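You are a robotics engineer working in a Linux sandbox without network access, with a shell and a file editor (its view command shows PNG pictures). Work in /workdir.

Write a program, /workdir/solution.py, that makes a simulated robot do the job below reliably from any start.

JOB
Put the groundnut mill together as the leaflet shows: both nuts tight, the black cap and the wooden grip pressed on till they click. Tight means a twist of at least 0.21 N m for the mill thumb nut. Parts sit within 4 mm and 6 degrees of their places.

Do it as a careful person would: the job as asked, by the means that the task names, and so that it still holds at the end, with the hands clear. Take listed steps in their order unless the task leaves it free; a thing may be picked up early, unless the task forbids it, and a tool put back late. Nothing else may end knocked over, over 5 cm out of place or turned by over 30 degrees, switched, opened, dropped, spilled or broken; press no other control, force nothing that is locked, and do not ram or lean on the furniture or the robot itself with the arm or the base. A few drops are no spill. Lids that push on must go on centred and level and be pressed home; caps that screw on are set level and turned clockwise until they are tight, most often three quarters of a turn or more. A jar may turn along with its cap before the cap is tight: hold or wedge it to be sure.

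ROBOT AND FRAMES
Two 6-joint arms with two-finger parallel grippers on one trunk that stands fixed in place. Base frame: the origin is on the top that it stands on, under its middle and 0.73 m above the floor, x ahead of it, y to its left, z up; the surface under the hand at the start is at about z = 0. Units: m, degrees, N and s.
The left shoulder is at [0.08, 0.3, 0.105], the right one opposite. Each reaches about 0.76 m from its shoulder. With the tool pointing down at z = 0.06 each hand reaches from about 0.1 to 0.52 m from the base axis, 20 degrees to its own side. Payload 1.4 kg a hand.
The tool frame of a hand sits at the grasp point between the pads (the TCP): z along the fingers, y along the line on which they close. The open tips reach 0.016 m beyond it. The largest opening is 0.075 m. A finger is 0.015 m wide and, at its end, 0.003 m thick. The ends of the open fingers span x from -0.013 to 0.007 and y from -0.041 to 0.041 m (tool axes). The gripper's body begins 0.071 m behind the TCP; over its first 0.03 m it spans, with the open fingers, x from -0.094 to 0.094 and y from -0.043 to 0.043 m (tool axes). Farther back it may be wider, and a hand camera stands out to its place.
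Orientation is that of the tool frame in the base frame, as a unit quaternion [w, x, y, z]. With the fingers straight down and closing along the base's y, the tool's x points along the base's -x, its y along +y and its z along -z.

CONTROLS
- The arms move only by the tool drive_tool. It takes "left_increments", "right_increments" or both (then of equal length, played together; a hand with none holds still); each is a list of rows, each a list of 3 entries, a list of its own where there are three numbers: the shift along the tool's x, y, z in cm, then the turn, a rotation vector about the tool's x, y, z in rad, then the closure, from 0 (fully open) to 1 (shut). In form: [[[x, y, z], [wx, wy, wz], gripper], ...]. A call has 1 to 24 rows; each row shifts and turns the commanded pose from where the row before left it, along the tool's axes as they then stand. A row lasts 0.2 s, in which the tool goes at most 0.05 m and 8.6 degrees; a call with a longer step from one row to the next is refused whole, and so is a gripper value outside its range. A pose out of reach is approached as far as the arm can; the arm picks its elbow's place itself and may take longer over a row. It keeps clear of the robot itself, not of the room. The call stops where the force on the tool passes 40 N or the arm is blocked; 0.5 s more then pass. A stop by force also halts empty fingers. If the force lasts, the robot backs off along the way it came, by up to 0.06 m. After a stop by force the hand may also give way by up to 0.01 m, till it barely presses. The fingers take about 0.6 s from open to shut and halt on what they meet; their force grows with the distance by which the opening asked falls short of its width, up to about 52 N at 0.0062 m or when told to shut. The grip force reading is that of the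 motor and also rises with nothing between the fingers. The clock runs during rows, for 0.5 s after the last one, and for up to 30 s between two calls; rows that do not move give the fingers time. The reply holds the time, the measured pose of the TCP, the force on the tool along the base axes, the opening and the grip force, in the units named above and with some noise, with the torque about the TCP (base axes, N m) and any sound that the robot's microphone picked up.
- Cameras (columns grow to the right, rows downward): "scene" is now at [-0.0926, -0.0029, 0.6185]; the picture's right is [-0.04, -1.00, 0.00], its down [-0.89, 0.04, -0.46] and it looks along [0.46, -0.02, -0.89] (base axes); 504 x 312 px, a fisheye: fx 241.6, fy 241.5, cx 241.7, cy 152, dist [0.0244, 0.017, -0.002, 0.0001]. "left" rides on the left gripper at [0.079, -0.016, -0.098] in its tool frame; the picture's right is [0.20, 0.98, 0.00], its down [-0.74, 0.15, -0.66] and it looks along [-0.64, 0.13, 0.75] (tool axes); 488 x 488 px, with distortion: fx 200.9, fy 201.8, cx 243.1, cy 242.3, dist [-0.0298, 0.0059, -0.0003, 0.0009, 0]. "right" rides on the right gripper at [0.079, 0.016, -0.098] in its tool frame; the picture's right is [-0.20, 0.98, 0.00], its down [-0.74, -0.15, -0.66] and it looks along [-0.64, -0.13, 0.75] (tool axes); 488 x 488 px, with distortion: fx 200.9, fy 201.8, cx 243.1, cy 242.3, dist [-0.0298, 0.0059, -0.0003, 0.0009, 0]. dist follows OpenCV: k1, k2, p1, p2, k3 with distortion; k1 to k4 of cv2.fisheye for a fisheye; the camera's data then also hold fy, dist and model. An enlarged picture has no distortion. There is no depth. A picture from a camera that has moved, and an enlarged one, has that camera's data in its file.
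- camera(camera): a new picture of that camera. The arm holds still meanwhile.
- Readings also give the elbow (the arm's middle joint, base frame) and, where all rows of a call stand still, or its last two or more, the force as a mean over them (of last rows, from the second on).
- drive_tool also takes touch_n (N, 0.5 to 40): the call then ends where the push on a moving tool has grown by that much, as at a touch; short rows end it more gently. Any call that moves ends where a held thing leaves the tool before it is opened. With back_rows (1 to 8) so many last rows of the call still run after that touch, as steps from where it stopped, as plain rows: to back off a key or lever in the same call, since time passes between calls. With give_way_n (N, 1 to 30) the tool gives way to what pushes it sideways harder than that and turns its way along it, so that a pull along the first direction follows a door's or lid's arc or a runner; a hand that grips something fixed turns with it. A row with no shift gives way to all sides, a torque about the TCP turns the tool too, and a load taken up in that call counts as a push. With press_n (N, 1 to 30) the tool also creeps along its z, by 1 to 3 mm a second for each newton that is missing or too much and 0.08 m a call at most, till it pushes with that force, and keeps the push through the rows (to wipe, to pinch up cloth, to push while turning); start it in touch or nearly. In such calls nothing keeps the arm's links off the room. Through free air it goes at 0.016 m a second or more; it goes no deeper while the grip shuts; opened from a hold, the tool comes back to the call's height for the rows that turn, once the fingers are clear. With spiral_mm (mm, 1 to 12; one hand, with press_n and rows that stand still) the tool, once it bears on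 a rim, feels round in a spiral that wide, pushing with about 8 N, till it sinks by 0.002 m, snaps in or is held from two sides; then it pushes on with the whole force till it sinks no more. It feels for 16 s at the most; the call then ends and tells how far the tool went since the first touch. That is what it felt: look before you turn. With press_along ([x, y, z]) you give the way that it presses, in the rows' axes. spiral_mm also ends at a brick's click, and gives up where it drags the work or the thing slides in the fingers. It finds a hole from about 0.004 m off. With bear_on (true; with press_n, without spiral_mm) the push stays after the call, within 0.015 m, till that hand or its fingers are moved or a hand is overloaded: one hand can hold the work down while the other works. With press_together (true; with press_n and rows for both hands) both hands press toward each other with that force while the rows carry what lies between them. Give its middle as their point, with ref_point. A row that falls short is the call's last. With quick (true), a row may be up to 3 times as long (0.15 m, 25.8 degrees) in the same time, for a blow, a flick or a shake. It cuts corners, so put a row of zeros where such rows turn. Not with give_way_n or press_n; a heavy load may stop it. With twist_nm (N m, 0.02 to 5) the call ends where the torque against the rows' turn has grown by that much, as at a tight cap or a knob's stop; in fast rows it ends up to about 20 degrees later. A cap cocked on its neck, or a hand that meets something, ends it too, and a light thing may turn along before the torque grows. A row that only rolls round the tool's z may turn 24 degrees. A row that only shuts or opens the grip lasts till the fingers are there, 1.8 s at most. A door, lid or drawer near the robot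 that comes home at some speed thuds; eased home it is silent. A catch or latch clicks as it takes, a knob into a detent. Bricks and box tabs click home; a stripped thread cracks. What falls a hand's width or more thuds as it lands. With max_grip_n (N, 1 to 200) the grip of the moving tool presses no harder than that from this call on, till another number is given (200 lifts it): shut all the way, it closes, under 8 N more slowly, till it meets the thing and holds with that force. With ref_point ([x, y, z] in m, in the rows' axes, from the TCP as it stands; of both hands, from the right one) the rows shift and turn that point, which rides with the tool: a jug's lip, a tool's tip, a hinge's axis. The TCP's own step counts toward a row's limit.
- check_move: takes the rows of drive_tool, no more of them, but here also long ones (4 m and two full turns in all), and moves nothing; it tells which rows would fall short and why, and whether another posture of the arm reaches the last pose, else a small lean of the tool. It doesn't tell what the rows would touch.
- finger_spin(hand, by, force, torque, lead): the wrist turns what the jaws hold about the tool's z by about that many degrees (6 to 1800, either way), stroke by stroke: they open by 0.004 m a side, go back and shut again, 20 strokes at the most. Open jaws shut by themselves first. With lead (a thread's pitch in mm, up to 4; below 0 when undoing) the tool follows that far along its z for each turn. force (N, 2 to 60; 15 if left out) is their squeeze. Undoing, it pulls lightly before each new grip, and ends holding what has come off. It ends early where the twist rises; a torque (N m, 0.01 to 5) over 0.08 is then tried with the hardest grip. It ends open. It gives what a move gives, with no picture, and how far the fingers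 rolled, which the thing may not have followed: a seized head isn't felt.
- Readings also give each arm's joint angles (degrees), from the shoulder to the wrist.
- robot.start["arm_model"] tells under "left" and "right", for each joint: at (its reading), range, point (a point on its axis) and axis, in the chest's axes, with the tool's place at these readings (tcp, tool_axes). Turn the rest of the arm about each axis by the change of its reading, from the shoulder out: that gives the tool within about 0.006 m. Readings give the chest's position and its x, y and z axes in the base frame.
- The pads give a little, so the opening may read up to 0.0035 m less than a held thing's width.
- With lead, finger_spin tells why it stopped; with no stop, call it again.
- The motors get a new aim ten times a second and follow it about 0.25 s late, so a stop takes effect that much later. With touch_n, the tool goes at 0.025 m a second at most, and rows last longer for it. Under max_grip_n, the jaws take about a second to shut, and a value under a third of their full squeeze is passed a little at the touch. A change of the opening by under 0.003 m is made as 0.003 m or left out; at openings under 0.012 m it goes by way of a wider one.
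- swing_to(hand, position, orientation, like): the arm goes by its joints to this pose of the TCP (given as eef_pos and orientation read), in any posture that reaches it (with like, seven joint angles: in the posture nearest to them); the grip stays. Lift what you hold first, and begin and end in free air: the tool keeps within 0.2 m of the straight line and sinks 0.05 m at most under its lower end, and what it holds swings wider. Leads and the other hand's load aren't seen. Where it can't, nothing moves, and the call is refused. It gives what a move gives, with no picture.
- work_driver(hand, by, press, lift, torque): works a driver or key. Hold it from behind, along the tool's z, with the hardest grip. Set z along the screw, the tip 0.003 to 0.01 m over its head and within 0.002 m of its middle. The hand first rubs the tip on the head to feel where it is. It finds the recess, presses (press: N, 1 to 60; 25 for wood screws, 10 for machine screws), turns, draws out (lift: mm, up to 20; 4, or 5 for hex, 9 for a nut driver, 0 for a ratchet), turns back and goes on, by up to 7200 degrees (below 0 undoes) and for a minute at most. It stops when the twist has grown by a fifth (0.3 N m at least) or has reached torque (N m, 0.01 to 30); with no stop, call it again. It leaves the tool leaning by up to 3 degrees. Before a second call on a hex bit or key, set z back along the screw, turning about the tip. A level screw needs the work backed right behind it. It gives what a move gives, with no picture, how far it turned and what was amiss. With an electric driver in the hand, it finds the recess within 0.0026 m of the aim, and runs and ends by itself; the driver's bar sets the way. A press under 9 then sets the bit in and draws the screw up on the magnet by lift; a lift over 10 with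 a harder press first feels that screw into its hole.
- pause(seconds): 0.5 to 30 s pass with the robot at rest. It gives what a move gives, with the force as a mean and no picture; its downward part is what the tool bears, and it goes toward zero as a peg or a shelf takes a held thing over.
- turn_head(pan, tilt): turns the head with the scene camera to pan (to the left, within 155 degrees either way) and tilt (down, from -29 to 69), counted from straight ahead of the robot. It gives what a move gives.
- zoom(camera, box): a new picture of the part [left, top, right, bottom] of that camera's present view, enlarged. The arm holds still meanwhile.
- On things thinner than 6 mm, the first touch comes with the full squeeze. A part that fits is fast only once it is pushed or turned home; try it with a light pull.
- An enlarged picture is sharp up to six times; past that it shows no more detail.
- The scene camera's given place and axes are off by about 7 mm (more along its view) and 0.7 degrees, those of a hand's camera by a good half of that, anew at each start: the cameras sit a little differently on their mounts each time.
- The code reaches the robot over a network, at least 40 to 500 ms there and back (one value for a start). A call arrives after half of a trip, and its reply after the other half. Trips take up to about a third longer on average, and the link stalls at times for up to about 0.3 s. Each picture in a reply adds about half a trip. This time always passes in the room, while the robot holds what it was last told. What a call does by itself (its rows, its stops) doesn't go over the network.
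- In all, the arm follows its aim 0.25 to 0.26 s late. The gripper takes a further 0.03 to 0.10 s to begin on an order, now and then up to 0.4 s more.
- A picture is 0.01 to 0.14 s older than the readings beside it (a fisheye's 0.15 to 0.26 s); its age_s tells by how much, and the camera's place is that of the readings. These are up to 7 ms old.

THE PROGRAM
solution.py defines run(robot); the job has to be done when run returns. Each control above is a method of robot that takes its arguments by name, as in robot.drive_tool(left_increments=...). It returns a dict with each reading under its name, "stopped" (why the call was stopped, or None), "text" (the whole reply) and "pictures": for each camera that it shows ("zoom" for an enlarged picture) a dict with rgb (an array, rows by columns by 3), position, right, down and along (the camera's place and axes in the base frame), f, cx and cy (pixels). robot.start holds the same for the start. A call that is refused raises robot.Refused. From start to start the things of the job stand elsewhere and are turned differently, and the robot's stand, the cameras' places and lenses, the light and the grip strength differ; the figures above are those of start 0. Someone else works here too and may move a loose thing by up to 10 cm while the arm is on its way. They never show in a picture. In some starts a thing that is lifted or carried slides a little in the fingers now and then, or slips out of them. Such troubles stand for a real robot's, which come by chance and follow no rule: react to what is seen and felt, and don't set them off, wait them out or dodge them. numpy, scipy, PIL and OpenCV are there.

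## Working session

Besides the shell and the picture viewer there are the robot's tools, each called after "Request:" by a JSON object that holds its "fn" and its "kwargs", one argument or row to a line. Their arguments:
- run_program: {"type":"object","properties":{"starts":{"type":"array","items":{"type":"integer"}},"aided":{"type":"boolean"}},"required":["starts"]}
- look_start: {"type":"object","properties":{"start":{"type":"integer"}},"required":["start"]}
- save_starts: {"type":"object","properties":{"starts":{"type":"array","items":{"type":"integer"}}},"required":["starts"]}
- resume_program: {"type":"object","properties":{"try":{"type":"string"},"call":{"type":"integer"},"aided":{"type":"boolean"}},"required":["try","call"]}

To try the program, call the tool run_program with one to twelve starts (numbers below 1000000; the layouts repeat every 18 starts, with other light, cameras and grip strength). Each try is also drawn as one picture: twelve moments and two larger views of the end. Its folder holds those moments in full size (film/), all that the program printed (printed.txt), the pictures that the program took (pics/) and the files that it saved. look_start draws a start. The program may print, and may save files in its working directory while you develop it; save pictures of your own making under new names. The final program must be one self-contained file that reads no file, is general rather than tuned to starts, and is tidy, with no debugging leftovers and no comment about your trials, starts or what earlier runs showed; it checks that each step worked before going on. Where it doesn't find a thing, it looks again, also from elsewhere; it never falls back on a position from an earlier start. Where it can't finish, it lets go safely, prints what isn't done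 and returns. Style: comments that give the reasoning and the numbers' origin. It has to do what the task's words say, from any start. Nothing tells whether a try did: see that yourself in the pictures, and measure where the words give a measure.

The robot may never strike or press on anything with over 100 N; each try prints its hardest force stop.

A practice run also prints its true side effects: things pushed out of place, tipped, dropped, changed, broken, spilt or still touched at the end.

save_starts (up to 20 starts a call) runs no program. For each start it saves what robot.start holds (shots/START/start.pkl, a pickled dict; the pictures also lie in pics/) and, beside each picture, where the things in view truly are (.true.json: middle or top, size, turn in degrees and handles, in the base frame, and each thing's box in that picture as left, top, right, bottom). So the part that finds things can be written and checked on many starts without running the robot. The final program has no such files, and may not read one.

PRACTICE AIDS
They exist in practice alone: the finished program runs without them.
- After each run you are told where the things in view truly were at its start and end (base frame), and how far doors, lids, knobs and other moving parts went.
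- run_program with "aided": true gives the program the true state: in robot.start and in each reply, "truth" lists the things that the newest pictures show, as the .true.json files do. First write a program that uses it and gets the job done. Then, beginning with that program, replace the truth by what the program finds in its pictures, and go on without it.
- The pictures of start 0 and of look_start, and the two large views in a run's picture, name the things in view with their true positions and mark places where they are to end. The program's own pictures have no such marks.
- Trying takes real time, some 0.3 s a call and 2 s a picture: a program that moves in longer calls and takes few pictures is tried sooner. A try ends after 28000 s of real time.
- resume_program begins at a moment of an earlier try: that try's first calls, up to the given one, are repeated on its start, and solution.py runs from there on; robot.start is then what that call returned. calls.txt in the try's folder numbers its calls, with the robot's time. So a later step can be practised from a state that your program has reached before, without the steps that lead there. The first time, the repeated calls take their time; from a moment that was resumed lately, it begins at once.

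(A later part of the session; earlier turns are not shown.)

```bash
cd /workdir/dev; ls; wc -l p*_*.py; cat p8_table.py
```

```text
bak
build.sh
dbg.py
e1.py
e2.py
e3.py
e4.py
e5.py
ed.py
err.pkl
exp2.py
exp3.py
expA.py
expB.py
expC.py
explib.py
harness.py
kin0.py
layouts.pkl
layouts_old.pkl
lg
log005.pkl
log006.pkl
main_dev.py
main_drop.py
main_x.py
models0.py
mont.py
off.py
p1_geom.py
p2_vision.py
p3_models.py
p4_kin.py
p5_find.py
p6_arm.py
p7_plan.py
p8_table.py
p9_plan.py
pa_handle.py
pb_job.py
pf.py
pfit.py
pic
plan17.py
plan_top.py
probe1.pkl
pz_run.py
s1.py
s10.py
s11.py
s12.py
s2.py
s3.py
s4.py
s5.py
s6.py
s7.py
s8.py
s9.py
slips
stats.py
t1.py
t10.py
t11.py
t12.py
t13.py
t2.py
t20.py
t21.py
t22.py
t23.py
t24.py
t25.py
t3.py
t30.py
t31.py
t32.py
t33.py
t34.py
t35.py
t36.py
t4.py
t40.py
t41.py
t42.py
t43.py
t44.py
t5.py
t50.py
t51.py
t52.py
t53.py
t54.py
t55.py
t56.py
t57.py
t58.py
t59.py
t6.py
t60.py
t61.py
t62.py
t63.py
t7.py
t70.py
t71.py
t72.py
t73.py
t74.py
t8.py
t9.py
vw.py
   266 p1_geom.py
   185 p2_vision.py
    93 p3_models.py
    89 p4_kin.py
   136 p5_find.py
   207 p6_arm.py
   241 p7_plan.py
   408 p8_table.py
   197 p9_plan.py
   296 pa_handle.py
   385 pb_job.py
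    23 plan_top.py
    19 pz_run.py
  2545 total


# ----------------------------------------------------------------------------
# What is where, and the moves that every step shares.
# ----------------------------------------------------------------------------
class Seat:
    """A part's place in the stand's frame (mm). On its way down the part passes `gates`:
    heights at which it meets a peg, each with the points of the part that must be on
    target there. It is let go `drop` above its place."""

    def __init__(self, name, height, gates, x=0, yaw=0, drop=2):
        self.name, self.height, self.release = name, height * MM, (height + drop) * MM
        self.gates = [(z * MM, np.array(mouths) * MM) for z, mouths in gates]
        self.top = self.gates[0][0] if name != "hopper" else TIP * MM  # above this it is clear of the mill
        self.place = upright((x * MM, 0, height * MM), yaw * DEG)


BOSS, STUD, TIP = 62, 178, 217  # the heights of the boss, the studs and the seated spindle
BORE = [(0, 0, 0)]
# In the leaflet's order. The stand's x points to the left; the leaflet has the crank to the right.
# The hand does not fit down between the posts, so burrs and worm slide the last of their way.
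SEATS = [Seat("bowl", 30, [(BOSS, BORE)]),
         Seat("spindle", 30, [(BOSS, BORE)]),
         Seat("lower burr", 62, [(TIP, BORE)], drop=70),
         Seat("upper burr", 77, [(TIP, BORE)], drop=55),
         Seat("worm", 98, [(TIP, BORE)], drop=34),
         Seat("hopper", 94, [(STUD - 26, [(-POST, 0, 26), (POST, 0, 26)])]),
         Seat("bridge", 146, [(TIP, BORE), (STUD, [(-POST, 0, 0), (POST, 0, 0)])]),
         Seat("nut", 160, [(STUD, BORE)], x=POST, drop=8),
         Seat("nut", 160, [(STUD, BORE)], x=-POST, drop=8),
         Seat("collar", 160, [(TIP, BORE)]),
         Seat("crank", 190, [(TIP, BORE)], yaw=180),
         Seat("cap", 204.5, [(TIP, BORE)]),
         Seat("grip", 204.5, [(231, BORE)], x=-PIN)]
SPINDLE, CRANK, CAP, GRIP = 1, 10, 11, 12
DROOPING = SEATS[CRANK].place @ pose((0, 0, 0.9 * MM), spins(1, 2.6 * DEG))  # the crank in its play, under the cap

PARK = np.array([0, 130, 75, 40, 0, 0]) * DEG  # folded up and back, out of the head's view
BENCH = np.array([0.04, -0.45]), np.array([0.68, 0.62])  # all of the table that the arms reach
STAND_SKIN = skin_of(STAND, 4 * MM)


def tucking(arm):
    """The way from the parking pose to one in which the arm has turned its shoulder to the
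    back. That makes room for the other hand at its foot. It turns inwards, standing nearly straight."""
    back = -170 * np.sign(arm.linkage.base[1])
    return [PARK] + list(np.array([[0, 100, 28, -30, 0, 0], [back, 100, 28, -30, 0, 0], [back, 90, 22, -25, 0, 0]]) * DEG)


def is_tucked(arm):
    return abs(arm.q[0]) > 150 * DEG


def is_parked(arm):
    return is_tucked(arm) or np.abs(arm.q - PARK).max() < 4 * DEG


def at_foot(arm, part):
    return length((part.middle - arm.linkage.base)[:2]) < 0.15


class Part:
    def __init__(self, name, T):
        self.name, self.kind, self.T = name, KINDS[name], T
        self.reach = None  # how well a hand will get at it when its turn comes, once that is known
        self.staged = 0  # how often it has been set down on the table
        self.fall = 0.0  # how far above its seat it left the fingers
        self.doubted = False  # whether a hand's camera has tried the other ways in which it might lie

    @property
    def middle(self):
        return carry(self.T, self.kind.middle)

    @property
    def toppled(self):
        return abs(self.T[2, 2] - rests_of(self.name)[0][2, 2]) > 0.2

    def is_like(self, other):
        """Whether both are of a kind and lie in the same way on the same spot."""
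        return (self.kind is other.kind and length(self.middle - other.middle) < 0.012
                and angle_between(self.T[:3, 2], other.T[:3, 2]) < 20 * DEG)


class Hold:
    """A part in a hand. T is the part's pose in tool axes as last seen, `gripped` that
    which it had when the fingers closed or when it had last clearly slid."""

    def __init__(self, arm, part, grasp, T):
        self.arm, self.part, self.grasp, self.T, self.gripped = arm, part, grasp, T, T
        self.threaded = False  # whether it is on its peg

    @property
    def pose(self):
        return self.arm.tool @ self.T

    @property
    def empty(self):
        """The pads give, so a held part reads about 1.5 mm narrower than it is."""
        return abs(self.arm.opening + 1.5 * MM - self.grasp.width) > 4.5 * MM

    def as_on_table(self):
        """The grasp that it will have once it rests on the table."""
        swung = length(turn_of(self.T @ self.grasp.tool)) > 15 * DEG
        return self.grasp.as_held(inverse(self.grasp.tool) if swung else self.T)

    def tool_for(self, goal):
        return goal @ inverse(self.T)

    def point(self, of_part=(0, 0, 0)):
        return carry(self.T, of_part)


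@functools.cache
def rests_of(name):
    """The poses in which a part may rest on the table, the usual one first. They are tilts,
    and for the hopper, which rolls on its cone until an ear touches, spins too."""
    tilts = {"spindle": (0, 90), "upper burr": (0, 90, 180), "worm": (0, 90), "collar": (0, 90), "cap": (0, 90, 180),
             "nut": (0, 90, 45, 180), "grip": (86.7, 0)}.get(name, (0,))
    turns = [spins(1, tilt * DEG) for tilt in tilts]
    if name == "hopper":
        turns += [spins(0, 49.2 * DEG) @ spins(2, spin * DEG) for spin in (0, -10, 10, -20, 20, -30, 30)]
    return [pose(-(KINDS[name].skin @ R[2]).min() * UP, R) for R in turns]


class Table:
    def __init__(self, robot):
        self.robot, self.sounds = robot, []
        self.arms = [Arm(robot, "left", self.sounds), Arm(robot, "right", self.sounds)]
        self.stand = self.head = self.left_edge = self.hold = None
        self.loose, self.fitted, self.clutter = [], [], np.zeros((0, 3))
        self.lost = []  # parts as they were thought to be when they turned out not to be there
        self.fixtures = None  # the clutter as it was at first
        self.blind = 0  # how many times running a hand's camera has not made out the stand

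    def parts(self, but=()):
        """The parts at rest."""
        return [p for p in self.fitted + self.loose if p not in but and not (self.hold and p is self.hold.part)]

    def scene(self, *but):
        """Everything at rest with a known shape and place."""
        return [(STAND, self.stand)] + [(p.kind.solids, p.T) for p in self.parts(but)]

    def load(self):
        """The held part as a scene."""
        return [(self.hold.part.kind.solids, self.hold.pose)] if self.hold else []

    def named(self, name):
        return [p for p in self.loose if p.name == name]

    def other(self, arm):
        return self.arms[arm is self.arms[0]]

    def space(self, arm, but=(), more=()):
        """What is in an arm's way, less some parts (the first being the one it is to take) and with some more."""
        other = self.other(arm)
        rest = tucking(other)[-1] if is_tucked(other) or but and at_foot(other, but[0]) else PARK
        # The wall is 85 mm beyond the table's edge. A rail stands out 60 mm from it, 0.3 m up.
        rail = [(x, self.left_edge + 0.018, z) for x in np.arange(-0.4, 0.7, 0.01) for z in (0.28, 0.3, 0.32)]
        return Space(np.vstack([carry(self.stand, STAND_SKIN), self.clutter, rail]
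                               + [carry(p.T, p.kind.skin) for p in self.parts(but) + list(more)]),
                     self.left_edge + 0.08, robot_rods(other.linkage, rest))

    # ---- looking with the head

    def head_view(self, points=None):
        """The head's view of some points, or else of the whole table."""
        if points is not None:
            return View(self.robot.zoom(camera="scene", box=self.head.box_around(points))["pictures"]["zoom"],
                        self.head.eye)
        pixels = self.head.project(grid(*BENCH, 0.1))
        low = np.maximum(pixels.min(0), 0)
        high = np.minimum(pixels.max(0) + 10, [self.head.width, self.head.height])
        side = 134  # enlarged nearly four times, a pixel is under a millimetre
        lefts, tops = (np.linspace(a, b - side, int(np.ceil((b - a - 8) / (side - 8)))).astype(int).tolist()
                       for a, b in zip(low, high))
        return View(stitched([self.robot.zoom(camera="scene", box=[x, y, x + side, y + side])["pictures"]["zoom"]
                              for x in lefts for y in tops]), self.head.eye)

    def find_stand(self, view):
        """Finds the stand, and corrects the head camera so that it stands level on z = 0."""
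        if self.stand is None:
            starts = [(T, 0.015) for _, T in search(view, Colours(view), KINDS["plate"], np.eye(4), *BENCH, [])[:3]]
        else:  # where it was, and else as far round about as someone may have moved it
            starts = [(shifted(self.stand, by), 0.04) for by in sorted(grid([-0.07] * 2, [0.07] * 2, 0.07), key=length)]
        solids = STAND + [Placed(p.kind.solids, inverse(self.stand) @ p.T) for p in self.fitted]
        fits = [(None, 0.0)]
        for rough, reach in starts:
            slid = sorted((slide_to_edges(view, solids, turned_about(rough, UP * a * DEG, rough[:3, 3]), [], reach)
                           for a in range(-12, 13, 2)), key=lambda start: -start[1])
            fits += [fit([view], solids, T, [], (reach, [0.7 * DEG, 0.7 * DEG, 10 * DEG]), rough)[:2] for T, _ in slid[:3]]
            T, support = max(fits, key=lambda f: f[1])
            if support > 0.42:
                break
        if len(fits) == 1 or support < 0.35:
            raise Trouble("the stand does not show")
        level = upright([*T[:2, 3], 0], np.pi / 2 + wrap(yaw_of(T) - np.pi / 2, np.pi))
        if self.stand is None:
            view.eye = self.head.eye = upright(level[:3, 3], yaw_of(T)) @ inverse(T) @ view.eye
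        elif np.abs(carry(level, hull_of(STAND)) - carry(self.stand, hull_of(STAND))).max() < 8 * MM:
            return
        for part in self.fitted:
            part.T = level @ inverse(self.stand) @ part.T
        self.stand = level
        for arm in self.arms:
            arm.at_mill = None

    def survey(self):
        """Parks the arms and finds the parts still to be fitted, and all else that is in the way."""
        for arm in self.arms:
            self.park(arm)
        view = self.head_view()
        self.find_stand(view)
        colours = Colours(view)
        self.forget(*[p for p in self.parts(self.fitted) if self.has_gone(view, colours, p)])
        self.identify(view, colours, *BENCH)
        self.map_clutter(view, colours)
        if self.fixtures is None:
            self.fixtures = cKDTree(self.clutter)

    def forget(self, *parts):
        self.loose, self.lost = [p for p in self.loose if p not in parts], self.lost + list(parts)

    def has_gone(self, view, colours, part):
        """Whether bare table shows where the part was. The slim spindle goes with its holder."""
        if part.name == "spindle" and part.T[2, 2] > 0.9:
            return all(self.has_gone(view, colours, holder) for holder in self.named("holder"))
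        pixels = view.project(carry(part.T, part.kind.core))
        return view.pick(colours.table & ~colours.blank, pixels, False).mean() > 0.3

    def missing(self, name):
        wanted = 1 if name == "holder" else sum(seat.name == name for seat in SEATS[len(self.fitted):])
        return wanted - len(self.named(name))

    def identify(self, view, colours, low, high, hidden=()):
        """Looks for the missing parts between two corners on the table. Large and brightly
        coloured things come first: they then explain their share of the picture."""
        for name in ("holder", "bowl", "hopper", "crank", "bridge", "nut", "grip", "upper burr",
                     "lower burr", "collar", "worm", "cap", "spindle"):
            count, found = self.missing(name), []
            # Nothing lies toppled before the work begins. The standing spindle goes with its holder.
            for rest in rests_of(name)[name == "spindle":1 if self.fixtures is None else None] * (count > 0):
                found += [(score, Part(name, T)) for score, T in
                          search(view, colours, KINDS[name], rest, low, high, self.scene() + list(hidden), count)]
            for holder in self.named("holder") * (name == "spindle" and count > 0):
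                part = Part(name, shifted(holder.T, 6 * MM * UP))
                support = fit([view], part.kind.solids, part.T, self.scene() + list(hidden), (2 * MM, 1 * DEG))[1]
                found.append((1.2 if self.fixtures is None else 0.6 + 1.5 * support, part))
            for score, part in sorted(((score - self.doubt(part), part) for score, part in found), key=lambda f: -f[0]):
                if score > 0.9 and self.missing(name) > 0 and all(length(p.middle - part.middle) > 0.015 for p in self.loose):
                    self.loose.append(part)

    def doubt(self, part):
        """What speaks against a find: that it was looked for there in vain, or that it
        is toppled, above all where something else has stood from the first."""
        doubt = 0.25 * sum(part.is_like(other) for other in self.lost)
        if part.toppled:
            doubt += 0.1 if self.fixtures.query(part.middle)[0] > 0.008 else 0.6
        return doubt

    def map_clutter(self, view, colours):
        """Whatever is neither table nor a known thing is taken to be as big as it could
        be: a column on each spot, as high as the picture stays covered above it."""
        links = [([Lathe([(0, -70), (70, -35), (70, 35), (0, 70)])], pose(centre)) for arm in self.arms
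                 for centre in np.vstack([arm_balls(arm.linkage, arm.q)[:5], arm.linkage.base])]
        plates = [([box(-55, 55, -125, 125, 0, 20)], pose(arm.linkage.base * [1, 1, 0])) for arm in self.arms]
        known = silhouette(view, self.scene() + links + plates, 5) | colours.blank
        spots = grid(BENCH[0] - [0, 0.1], BENCH[1] + 0.08, 0.008)
        on_table = view.pick(colours.table & ~colours.blank, view.project(spots), False)
        self.left_edge = float(np.percentile(spots[on_table & (spots[:, 0] > 0.2), 1], 99.8))
        strange = cv2.morphologyEx((~colours.table & ~known).astype(np.uint8), cv2.MORPH_OPEN, np.ones((3, 3))) > 0
        spots = spots[spots[:, 1] < self.left_edge - 0.012]
        # Well behind the stand there are only the leaflets, which lean back by 25 degrees or so.
        lean = np.where(spots[:, 0] > self.stand[0, 3] + 0.16, np.tan(18 * DEG), 0)
        columns = spots[:, None] + np.arange(0, 0.28, 0.008)[:, None] * (UP + lean[:, None, None] * [1, 0, 0])
        pixels = view.project(columns)
        covered = view.pick(strange, pixels, False)
        standing = np.cumprod(covered | ~view.inside(pixels) | view.pick(known, pixels, True), 1) > 0
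        standing &= np.cumsum(covered[:, ::-1] | ~view.inside(pixels)[:, ::-1], 1)[:, ::-1] > 0
        self.clutter = columns[standing & covered[:, :1]]

    # ---- moving

    def load_points(self, arm):
        return self.hold.point(skin_of(self.hold.part.kind.solids, 0.012)) if self.hold and self.hold.arm is arm else None

    def travel(self, arm, goal, gap=None):
        """Takes the arm through free air to a tool pose or to joint angles. Empty
        fingers get the given `gap`: if it is narrower before, and else afterwards."""
        goal = arm.joints(goal) if np.ndim(goal) == 2 else goal
        if arm.linkage.slack(goal) < 0:
            raise Trouble(f"a pose is out of the {arm.side} arm's reach")
        if is_tucked(arm):
            self.sweep(arm, tucking(arm)[::-1])
        load, nodes = self.load_points(arm), [arm.q, goal]
        gap = arm.gap if gap is None or load is not None else gap
        if self.stand is not None:
            nodes = self.space(arm).route(arm, goal, min(arm.opening, gap or WIDEST), load)
        self.sweep(arm, nodes, min(gap, arm.gap))
        arm.set_gap(gap)

    def sweep(self, arm, nodes, gap=None):
        """Takes the joints from node to node, easing in and out of each leg."""
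        path = []
        for a, b in zip(nodes, nodes[1:]):
            step = inverse(arm.tools(a)) @ arm.tools(b)
            count = int(max(length(step[:3, 3]) / 0.028, np.abs(b - a).max() / (5 * DEG))) + 3
            path += [a + (b - a) * (1 - np.cos(np.pi * (n + 1) / count)) / 2 for n in range(count)]
        stopped = arm.follow(path, gap)
        if stopped:
            raise Trouble(f"the {arm.side} arm was stopped on its way: {stopped}")
        arm.aim = arm.q + np.clip(arm.aim - arm.q, -arm.SAG, arm.SAG)

    def park(self, arm, tucked=False):
        if not is_parked(arm):
            self.travel(arm, PARK)
        if tucked and not is_tucked(arm):
            self.sweep(arm, tucking(arm))

    def vantage(self, arm, room):
        """Goes to a place, `room` clear of things, from which the hand's camera sees the whole mill."""
        heading = np.arctan2(*(self.stand[:2, 3] - arm.linkage.base[:2])[::-1])
        back = np.array([np.cos(heading), np.sin(heading), 0])
        views = np.array([pose(self.stand[:3, 3] - d * back + z * UP, hand_axes(heading, t * DEG))
                          for d in (0.07, 0.11, 0.15, 0.2, 0.25) for z, t in ((0.26, 32), (0.22, 25), (0.17, 18))])
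        q = arm.joints(views)
        gap = max(arm.gap, 0.04)  # it looks between the fingers, too
        free = np.minimum(self.space(arm).clearance(arm, np.nan_to_num(q), gap, self.load_points(arm)), room)
        self.travel(arm, views[np.argmax(np.where(arm.linkage.slack(q) > 4 * DEG, free, -1))], gap)

    def bring_out(self, arm, part=None):
        """Only one arm is out at a time. Its first move is to get its bearings."""
        self.park(self.other(arm), part and at_foot(self.other(arm), part))
        if arm.at_mill is None:
            self.vantage(arm, 0.04)
            self.get_bearings(arm)
        arm.is_at(*arm.at_mill)

    def get_bearings(self, arm, also=()):
        """Corrects the arm's readings by how its camera sees the stand and the parts that sit firmly on it.
        A true fit has a support of 0.5 to 0.7, a false one about 0.3. Returns the picture, which shows `also` too."""
        level = arm.tool[2, 2] > -0.6  # the camera of a level hand looks up, and sees only the top of the mill
        firm = [p for p in self.parts(self.loose)
                if p.name in ("bowl", "hopper", "bridge") + ("nut", "collar", "crank", "cap") * bool(level)]
        mill = STAND + [Placed(p.kind.solids, inverse(self.stand) @ p.T) for p in firm]
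        rest = [(p.kind.solids, p.T) for p in self.parts(firm)]
        guess, found = (arm.tool, arm.q), []
        for roll in (None, 0, -5, 5)[arm.at_mill is None:]:
            arm.is_at(*guess)
            view = arm.look(np.vstack([carry(self.stand, hull_of(mill) * (1.1 if roll is None else 1.5))]
                                      + [carry(T, hull_of(solids)) for solids, T in self.load() + list(also)]))
            for attempt in range(5):
                others, before = rest + [arm.hand()] + self.load(), arm.tool
                if roll is not None and not attempt:
                    start = turned_about(self.stand, view.eye[:3, 2] * roll * DEG, self.stand[:3, 3] + 0.08 * UP)
                    T, support = locate(view, mill, start, others, (0.025, 5 * DEG), 0.036, wide=True)
                else:
                    T, support = locate(view, mill, self.stand, others, (6 * MM, 1.5 * DEG), 0.012,
                                        carry(inverse(self.stand), before[:3, 3]))
                arm.is_at(self.stand @ inverse(T) @ before)
                view.eye = arm.tool @ arm.mount
                if length((arm.tool - before)[:3, 3]) < 3 * MM:
                    break
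            support *= min(len(visible_edges(view, mill, self.stand, others)[0]) / 100, 1)  # few edges fit anywhere
            found.append((support, arm.tool, view))
            if support > 0.52:
                break
        support, tool, view = max(found, key=lambda f: f[0])
        self.blind = self.blind + 1 if support < 0.42 else 0
        if self.blind:
            arm.is_at(*guess)
            arm.at_mill = None
            raise Trouble(f"the {arm.side} hand's camera does not make out the stand")
        arm.is_at(tool)
        arm.learn(2 * MM, 0.5 * DEG)
        arm.at_mill = arm.tool, arm.q
        return view

    def look_around(self, name):
        """Searches for a part with the hands' cameras: first where the head cannot see,
        and near where it was last. Each look takes in a patch beyond the fingertips."""
        spots = grid(BENCH[0], (BENCH[1][0], self.left_edge), 0.025) + 0.01 * UP
        spots = spots[cKDTree(carry(self.stand, STAND_SKIN)).query(spots)[0] > 0.012]

        def in_sight(eye, points):
            return first_hit(self.scene(), eye, unit(points - eye)) > np.linalg.norm(points - eye, axis=1)
        last = [p.middle for p in self.lost if p.name == name][-1:] or [self.stand[:3, 3]]
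        odds = np.exp(-np.linalg.norm((spots - last[0])[:, :2], axis=1) / 0.12)
        odds[in_sight(self.head.eye[:3, 3], spots)] *= 0.2
        looks = []
        for arm in self.arms:
            tools = spread_out(arm, (0.17, 0.24, 0.31, 0.38, 0.45), ((0.08, 0), (0.13, 5), (0.19, 15)), (-50, 0, 50))
            # Each search draws other places to look from.
            tools = tools[(arm.linkage.slack(arm.joints(tools)) > 5 * DEG) & (np.random.random(len(tools)) < 0.6)]
            for tool in tools[self.space(arm).clearance(arm, arm.joints(tools), WIDEST) > 0.02]:
                eye = carry(tool, arm.mount[:3, 3])
                seen = np.flatnonzero((unit(spots - eye) @ tool[:3, :3] @ unit([-0.6, 0, 0.8]) > np.cos(24 * DEG))
                                      & (np.linalg.norm(spots - eye, axis=1) < 0.42))
                looks.append((arm, tool, seen[in_sight(eye, spots[seen])]))
        for _ in range(12):
            arm, tool, seen = max(looks, key=lambda look: odds[look[2]].sum())
            odds[seen] *= 0.15
            self.bring_out(arm)
            self.travel(arm, tool, WIDEST)
            view = arm.look(around(spots[seen], 0.02))
            self.identify(view, Colours(view), spots[seen].min(0) - 0.02, spots[seen].max(0) + 0.02, [arm.hand()])
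            if self.named(name):
                return
        raise Trouble(f"the {name} does not show")
```

```bash
cd /workdir/dev; cat pa_handle.py
```

```text
# ----------------------------------------------------------------------------
# Taking a part up, and putting it on its peg or on the table.
# ----------------------------------------------------------------------------
class Fitter(Planner):
    def take_hold(self, part, move):
        """Brings the hand to a part in stages, each aimed by a picture, and closes it."""
        arm, grasp = move.arm, move.grasp
        self.bring_out(arm, part)
        part.T = move.source
        way = approach(part.name, grasp, part.T)
        self.travel(arm, shifted(part.T @ grasp.start, 1.3 * way), grasp.gap)
        self.sight(arm, part, rough=True)
        arm.settle(shifted(part.T @ grasp.start, 0.75 * way), within=2 * MM)
        self.sight(arm, part)
        if part.toppled and part.name != "hopper":
            self.feel_table(arm, part.T @ grasp.start)
        stopped = arm.line(shifted(part.T @ grasp.start, 2 * MM * UP), touch_n=25)
        if stopped:
            raise Trouble(f"the fingers did not get to the {part.name}: {stopped}")
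        self.sight(arm, part)
        arm.settle(part.T @ grasp.start, within=1 * MM)
        # Closing centres it and sets it square to the pads.
        T = inverse(arm.tool) @ part.T @ grasp.start @ inverse(grasp.tool)
        T[1, 3] -= carry(T, grasp.point)[1]
        if part.name != "hopper":
            T = turned_about(T, swing(T[:3, 2], T[:3, 2] * [1, 0, 1]), carry(T, grasp.point))
        hold = Hold(arm, part, grasp, T)
        arm.set_gap(0)
        for attempt in range(3):
            if arm.opening > grasp.width + 1 * MM:  # it has jammed askew; each new bite turns it further
                arm.set_gap(arm.opening + 5 * MM)
                arm.set_gap(0)
        if hold.empty:
            self.forget(part)
            raise Trouble(f"the fingers closed to {arm.opening / MM:.0f} mm on the {part.name}")
        self.hold = hold

    def feel_table(self, arm, goal):
        """A small part on its side shows its distance badly, so the fingertips go on down
        beside it until they meet the table. By then the arm has bent by some 2 mm."""
        def lowest(tool):
            return (hand_centres(tool[None], arm.opening)[0, :, 2] - HAND[:, 3]).min()
        if not arm.line(shifted(goal, -(lowest(goal) + 0.02) * UP), 0.025, touch_n=10) or lowest(arm.tool) > 0.014:
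            raise Trouble("the fingertips do not find the table")
        arm.is_at(shifted(arm.tool, -(lowest(arm.tool) + 2 * MM) * UP))

    def take(self, part, move):
        try:
            self.take_hold(part, move)
        except Trouble:
            self.mishaps.append((move.arm, move.source @ move.grasp.start))
            raise
        stopped = move.arm.withdraw(0.058 * UP)
        self.see_hold()
        if stopped:
            raise Trouble(f"the {part.name} could not be lifted: {stopped}")

    def sight(self, arm, part, rough=False):
        """Corrects the arm's readings, and the part's turn, by how the hand's camera sees
        the part. The spindle is too slim for that; its holder serves instead."""
        mark = self.named("holder")[0] if part.name == "spindle" and part.T[2, 2] > 0.9 else part
        kind, reach = mark.kind, 0.032 if rough else 0.008  # in a new posture a hand is up to 25 mm off
        view = arm.look(around(np.vstack([carry(p.T, p.kind.corners) for p in (mark, part)]), reach))
        lean = 1.0 if kind.size > 0.025 else 0.5 if rough else 0.2  # a small part shows too little of its tilt
        rise = 0.1 if part.toppled and part.name != "hopper" else 0.4
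        spread, guess, found = (reach * np.array([0.4, 0.4, rise]), np.array([lean, lean, 4]) * DEG), arm.tool, []
        for lean_by, yaw in [(0, 0), (-3, 0), (3, 0)] + [(0, a) for a in (-10, 10) if kind.period or mark.T[2, 2] < 0.9]:
            arm.is_at(turned_about(guess, lean_by * DEG * guess[:3, 1], mark.middle))
            view.eye = arm.tool @ arm.mount
            T, support = locate(view, kind.solids, turned_about(mark.T, yaw * DEG * UP, mark.middle),
                                self.scene(mark) + [arm.hand()], spread, reach, wide=rough)
            found.append((support - 0.05 * bool(found), T, arm.tool))
            if support > 0.55:
                break
        support, T, tool = max(found, key=lambda f: f[0])
        if support < (0.35 if rough else 0.3):
            arm.is_at(guess)
            self.forget(*{mark, part})
            raise Trouble(f"the {mark.name} is not where it was")
        # The part rests level, so a tilt in the picture is the hand's.
        tilt, middle = swing(T[:3, :3] @ mark.T[2, :3], UP), carry(T, kind.middle)
        arm.is_at(shifted(turned_about(tool, tilt, middle), mark.middle - middle))
        arm.learn(6 * MM, 4 * DEG)
        if kind.period or mark.T[2, 2] < 0.9:
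            mark.T = turned_about(mark.T, UP * turn_of(T @ inverse(mark.T))[2], mark.middle)
        view.eye = arm.tool @ arm.mount
        if mark is not part:
            self.see_lean(view, part, [arm.hand()])
        elif part in self.loose and not part.doubted and (support < 0.6 or any(p.kind is kind for p in self.lost)):
            self.reconsider(view, part, self.scene(part) + [arm.hand()], support)

    def reconsider(self, view, part, others, support):
        """Tries the other ways in which a part might lie; from afar its ends look much alike."""
        kind, colours, part.doubted = part.kind, Colours(view), True
        starts = [T for rest in rests_of(part.name)[part.name == "spindle":]
                  for _, T in search(view, colours, kind, rest, part.middle - 0.015, part.middle + 0.015, others)[:1]]
        starts.append(turned_about(part.T, np.pi * UP, part.middle))
        spread = np.array([4, 4, 0.7]) * MM, np.array([0.5, 0.5, 5]) * DEG
        T, better = max((locate(view, kind.solids, T, others, spread, 6 * MM) for T in starts), key=lambda f: f[1])
        turned = min(length(turn_of(alias @ inverse(part.T))) for alias in alike(kind, T))
        if better > max(support + 0.08, 0.5) and turned > 8 * DEG:
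            part.T = shifted(T, -carry(T, kind.skin)[:, 2].min() * UP)
            raise Trouble(f"the {part.name} lies otherwise than it seemed")

    def see_lean(self, view, spindle, others, upright_at=None):
        """Measures how the spindle leans in its bore. Its hexagon, whose turn is not known, is left out."""
        others = others + self.scene(spindle) + [(spindle.kind.solids[2:], spindle.T)]
        spindle.T = fit([view], spindle.kind.solids[:2], spindle.T, others,
                        (0.3 * MM, [0.8 * DEG, 0.8 * DEG, 1e-3]), upright_at, 3 * MM, np.array([0, 0, 0.015]))[0]

    def see_hold(self, views=None):
        """Measures how the part sits in the fingers."""
        hold = self.hold
        arm, kind, T, pivot = hold.arm, hold.part.kind, hold.T, hold.grasp.point
        if hold.empty:
            raise Trouble(f"the {kind.name} has slipped out of the fingers")
        views = [copy.copy(view) for view in views or [arm.look(around(carry(hold.pose, kind.corners), 6 * MM))]]
        for view in views:  # all this goes on in the tool's axes
            view.eye = inverse(arm.tool) @ view.eye
        others = [(solids, inverse(arm.tool) @ T) for solids, T in [arm.hand()] + self.scene()]
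        spread = (np.array([1.5, 0.7, 1.5]) * MM, np.array([2, 3, 2]) * DEG)
        seen, support, _ = fit(views, kind.solids, T, others, spread, hold.gripped, 2.5 * MM, pivot)
        if support < 0.45:  # it has slid between the pads or, unless its peg holds it upright, turned on them
            turns = [(0, a, 0) for a in (0, -6, 6, -12, 12, -20, 20, -30, 30)]
            turns += [a * T[:3, :3] @ unit(np.cross(pivot, UP)) for a in (-16, -8, 8, 16) if kind.name == "hopper"]
            starts = sorted((slide_to_edges(views[0], kind.solids, turned_about(T, np.multiply(by, DEG), hold.point(pivot)),
                                            others, 0.012) for by in turns[:1 if hold.threaded else None]),
                            key=lambda start: -start[1])
            spread = (np.array([8, 1, 8]) * MM, spread[1] if hold.threaded else np.array([5, 20, 5]) * DEG)
            for start, _ in starts[:3]:
                other = fit(views, kind.solids, start, others, spread, T, 3 * MM, pivot)
                if other[1] > support + 0.08:
                    seen, support, _ = other
        if not kind.period:  # a round part's spin does not show
            seen = pose(seen[:3, 3], turn(swing(T[:3, 2], seen[:3, 2])) @ T[:3, :3])
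        hold.T, slid = seen, inverse(hold.gripped) @ seen
        if support > 0.45 and (length(carry(slid, pivot) - pivot) > 2.5 * MM or length(turn_of(slid)) > 5 * DEG):
            hold.gripped = seen

    def put_down(self, target):
        """Sets the held part on the table. If it has swung far round in the fingers,
        the hand comes down as it took it, and the table swings it back."""
        hold, arm = self.hold, self.hold.arm
        self.travel(arm, shifted(self.setting_down(target), 0.035 * UP))
        self.see_hold()
        arm.settle(shifted(self.setting_down(target), 0.02 * UP), within=3 * MM)
        arm.line(shifted(target @ self.hold.as_on_table().tool, -3 * MM * UP), 0.025, touch_n=20)
        arm.set_gap(hold.grasp.gap)
        hold.part.T, hold.part.reach, self.hold = target, 1.0, None
        hold.part.staged += 1
        arm.withdraw(approach(hold.part.name, hold.grasp, target))

    def set_aside(self, *wished):
        """Sets the held part down at the first of some poses that the hand can bring it to, or else on any free spot."""
        hold = self.hold
        space, grasps = self.space(hold.arm), [hold.as_on_table()]
        for T in list(wished) + self.free_spots(hold.part, wished[-1]):
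            (merit,), (target,) = self.pick_merits(space, hold.arm, hold.part.name, T, grasps)
            if merit > -0.1:
                return self.put_down(target)
        raise Trouble(f"there is nowhere to put the {hold.part.name} down")

    def setting_down(self, target):
        """The tool's pose as the held part first touches the table on its way to a target."""
        tool = target @ self.hold.as_on_table().tool
        return shifted(tool, -carry(tool @ self.hold.T, self.hold.part.kind.skin)[:, 2].min() * UP)

    # ---- putting on

    def see_peg(self, view, seat):
        """How far the top of the peg that takes a part is from where it should be. Seen in
        the same picture as the part, it makes up for what the bearings are off as well."""
        others = [self.hold.arm.hand()] + self.load()
        if seat.name == "nut":
            stud = STAND[6 if seat.place[0, 3] > 0 else 4]
            others += [([s for s in STAND if s is not stud], self.stand)] + self.scene()[1:]
            return (fit([view], [stud], self.stand, others, (np.array([1.5, 1.5, 0.7]) * MM, 1e-3))[0] - self.stand)[:3, 3]
        if seat.name == "grip":
            crank, pin = self.fitted[CRANK], [PIN * MM, 0, 0.041]
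            crank.T = max((fit([view], crank.kind.solids, start, self.scene(crank) + others,
                               (0.8 * MM, np.array([1, 1, 4]) * DEG), self.stand @ DROOPING, pivot=np.zeros(3))
                           for start in (crank.T, self.stand @ DROOPING)), key=lambda f: f[1])[0]
            return carry(crank.T, pin) - carry(self.stand @ SEATS[CRANK].place, pin)
        spindle = self.fitted[SPINDLE]
        self.see_lean(view, spindle, others, upright(self.stand[:3, 3] + SEATS[SPINDLE].height * UP, yaw_of(spindle.T)))
        return carry(spindle.T, [0, 0, 0.187]) - self.stand[:3, 3] - TIP * MM * UP

    def observe(self, seat=None):
        """One picture tells where the held part is over the stand, or over the peg of a seat. Returns its pose."""
        arm = self.hold.arm
        views = [self.get_bearings(arm)]
        if self.hold.part.name == "spindle":  # its tip hangs far below the pads; a second eye gives its depth
            views.append(self.head_view(carry(self.hold.pose, [[0, 0, 0], [0, 0, 0.1]])))
        self.see_hold(views)
        if seat:
            arm.is_at(shifted(arm.tool, -self.see_peg(views[0], seat)))
        return self.hold.pose

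    def line_up(self, goal, mouths, peg):
        """Brings the held part to a pose, by eye, above all its points `mouths`.
        The arm scatters by most of a millimetre from one move to the next."""
        hold = self.hold
        for attempt in range(6):
            T = self.observe(peg)
            miss = np.linalg.norm((carry(goal, mouths) - carry(T, mouths)) * [1, 1, 0.5], axis=1).max()
            if miss < (1.3 + 0.2 * attempt + 0.2 * (len(mouths) - 1)) * MM and angle_between(T[:3, 2], UP) < 1.5 * DEG:
                return
            hold.arm.settle(hold.tool_for(goal), hold.point(mouths.mean(0)))

    def pass_gate(self, goal, mouths, peg):
        """Starts the held part on a peg; `goal` is its pose as the two just meet. A nudge too
        short to build up a harmful force tries the way, and a picture tells whether it has sunk."""
        arm = self.hold.arm
        for x, y in ((0, 0), (0, 0), (1, 0), (-1, 0), (0, 1), (0, -1)):
            self.line_up(shifted(goal, np.array([1.5 * x, 1.5 * y, 3]) * MM), mouths, peg)
            point, down = self.hold.point(mouths.mean(0)), 0
            for depth in (11 * MM, 4 * MM):
                arm.nudge(point, -depth * UP, 3)
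                down, sunk = down + depth, goal[2, 3] - self.observe(peg)[2, 3]
                if sunk > 3.5 * MM:
                    self.hold.threaded = True
                    return
                if sunk < 1 * MM:
                    break
            arm.nudge(point, down * UP, 2)
        raise Trouble(f"the {self.hold.part.name} does not go on")

    def start_on(self, move):
        """Takes the held part to the mill and through its gates."""
        hold, arm, seat = self.hold, move.arm, move.seat
        self.bring_out(arm)
        self.travel(arm, hold.tool_for(move.at(seat.top + 15 * MM, move.twist)))
        for height, mouths in seat.gates:
            twist = move.twist if height == seat.top else 0.0
            if self.observe()[2, 3] - height > 0.025:
                arm.line(hold.tool_for(move.at(height + 6 * MM, twist)), touch_n=15)
            else:
                arm.settle(hold.tool_for(move.at(height + 4 * MM, twist)), hold.point(mouths.mean(0)))
            self.pass_gate(move.at(height, twist), mouths, seat if len(mouths) == 1 and height > 0.1 else None)

    def lower(self, goal, tries=4):
        """Lowers the held part along its peg. Returns whether it has got to the goal.
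        Where it binds, it is lifted a little and straightened first."""
        hold = self.hold
        for attempt in range(tries):
            if attempt:
                hold.arm.line(hold.tool_for(shifted(goal, (short + 2 * MM) * UP)))
                self.observe()
            hold.arm.line(hold.tool_for(goal), 0.025, touch_n=12 + 4 * attempt)
            short = self.observe()[2, 3] - goal[2, 3]
            if short < 3.5 * MM:
                return True
        return False

    def let_go(self, move):
        """Opens the hand and lifts it clear of the mill."""
        arm, seat, grasp, part = move.arm, move.seat, self.hold.grasp, self.hold.part
        roomy = self.space(arm).clearance(arm, arm.q[None], grasp.gap)[0] > 5 * MM
        arm.set_gap(grasp.gap if roomy else grasp.width + 10 * MM)
        part.fall = max(self.hold.pose[2, 3], seat.release) - seat.height
        part.T, self.hold = move.at(seat.height), None
        if part in self.loose:
            self.loose.remove(part)
            self.fitted.append(part)
        arm.withdraw(UP * max(seat.top + 0.012 - seat.height - part.fall, 0.02))

    def rise_of(self, arm, part, highest):
        """Measures how far above its seat a part has come to rest, up to `highest`."""
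        self.vantage(arm, 0.02)
        view = self.get_bearings(arm, also=[(part.kind.solids, shifted(part.T, highest * UP))])
        others = self.scene(part) + [arm.hand()]
        fits = [fit([view], part.kind.solids, shifted(part.T, rise * UP), others, ([2 * MM, 2 * MM, 4 * MM], 1 * DEG),
                    reach=3 * MM, pivot=np.zeros(3)) for rise in np.arange(0, highest + 0.006, 0.006)]
        # A part that was felt to go down has to show clearly that it has not.
        T = max(fits, key=lambda f: f[1] + 0.1 * (f is fits[0]))[0]
        return T[2, 3] - part.T[2, 3]

    def back_off(self):
        """Takes each hand into free air: straight up, or if it is empty and that is better, backwards."""
        for arm in (arm for arm in self.arms if not is_parked(arm) and self.stand is not None):
            load, space, paths = self.load_points(arm), self.space(arm), []
            if load is None and arm.gap == 0:
                arm.set_gap(arm.opening + 12 * MM)
            for way in [UP] + [-arm.tool[:3, 2]] * (load is None):
                path = arm.joints([shifted(arm.tool, far * way) for far in np.arange(0, 0.2, 0.01)])
                path = path[:max(np.argmin(np.r_[arm.linkage.slack(path), -1] > 0), 1)]
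                room = space.clearance(arm, path, arm.opening, load)
                count = np.argmax(room > 0.012) + 1 if room.max() > 0.012 else len(path)
                paths.append((np.minimum(room[:count] - 0.004, 0).sum() + min(room.max(), 0.012), path[1:count]))
            path = max(paths, key=lambda p: p[0])[1]
            if len(path):
                arm.follow(path)
        if self.hold:
            self.hold.threaded = False
```

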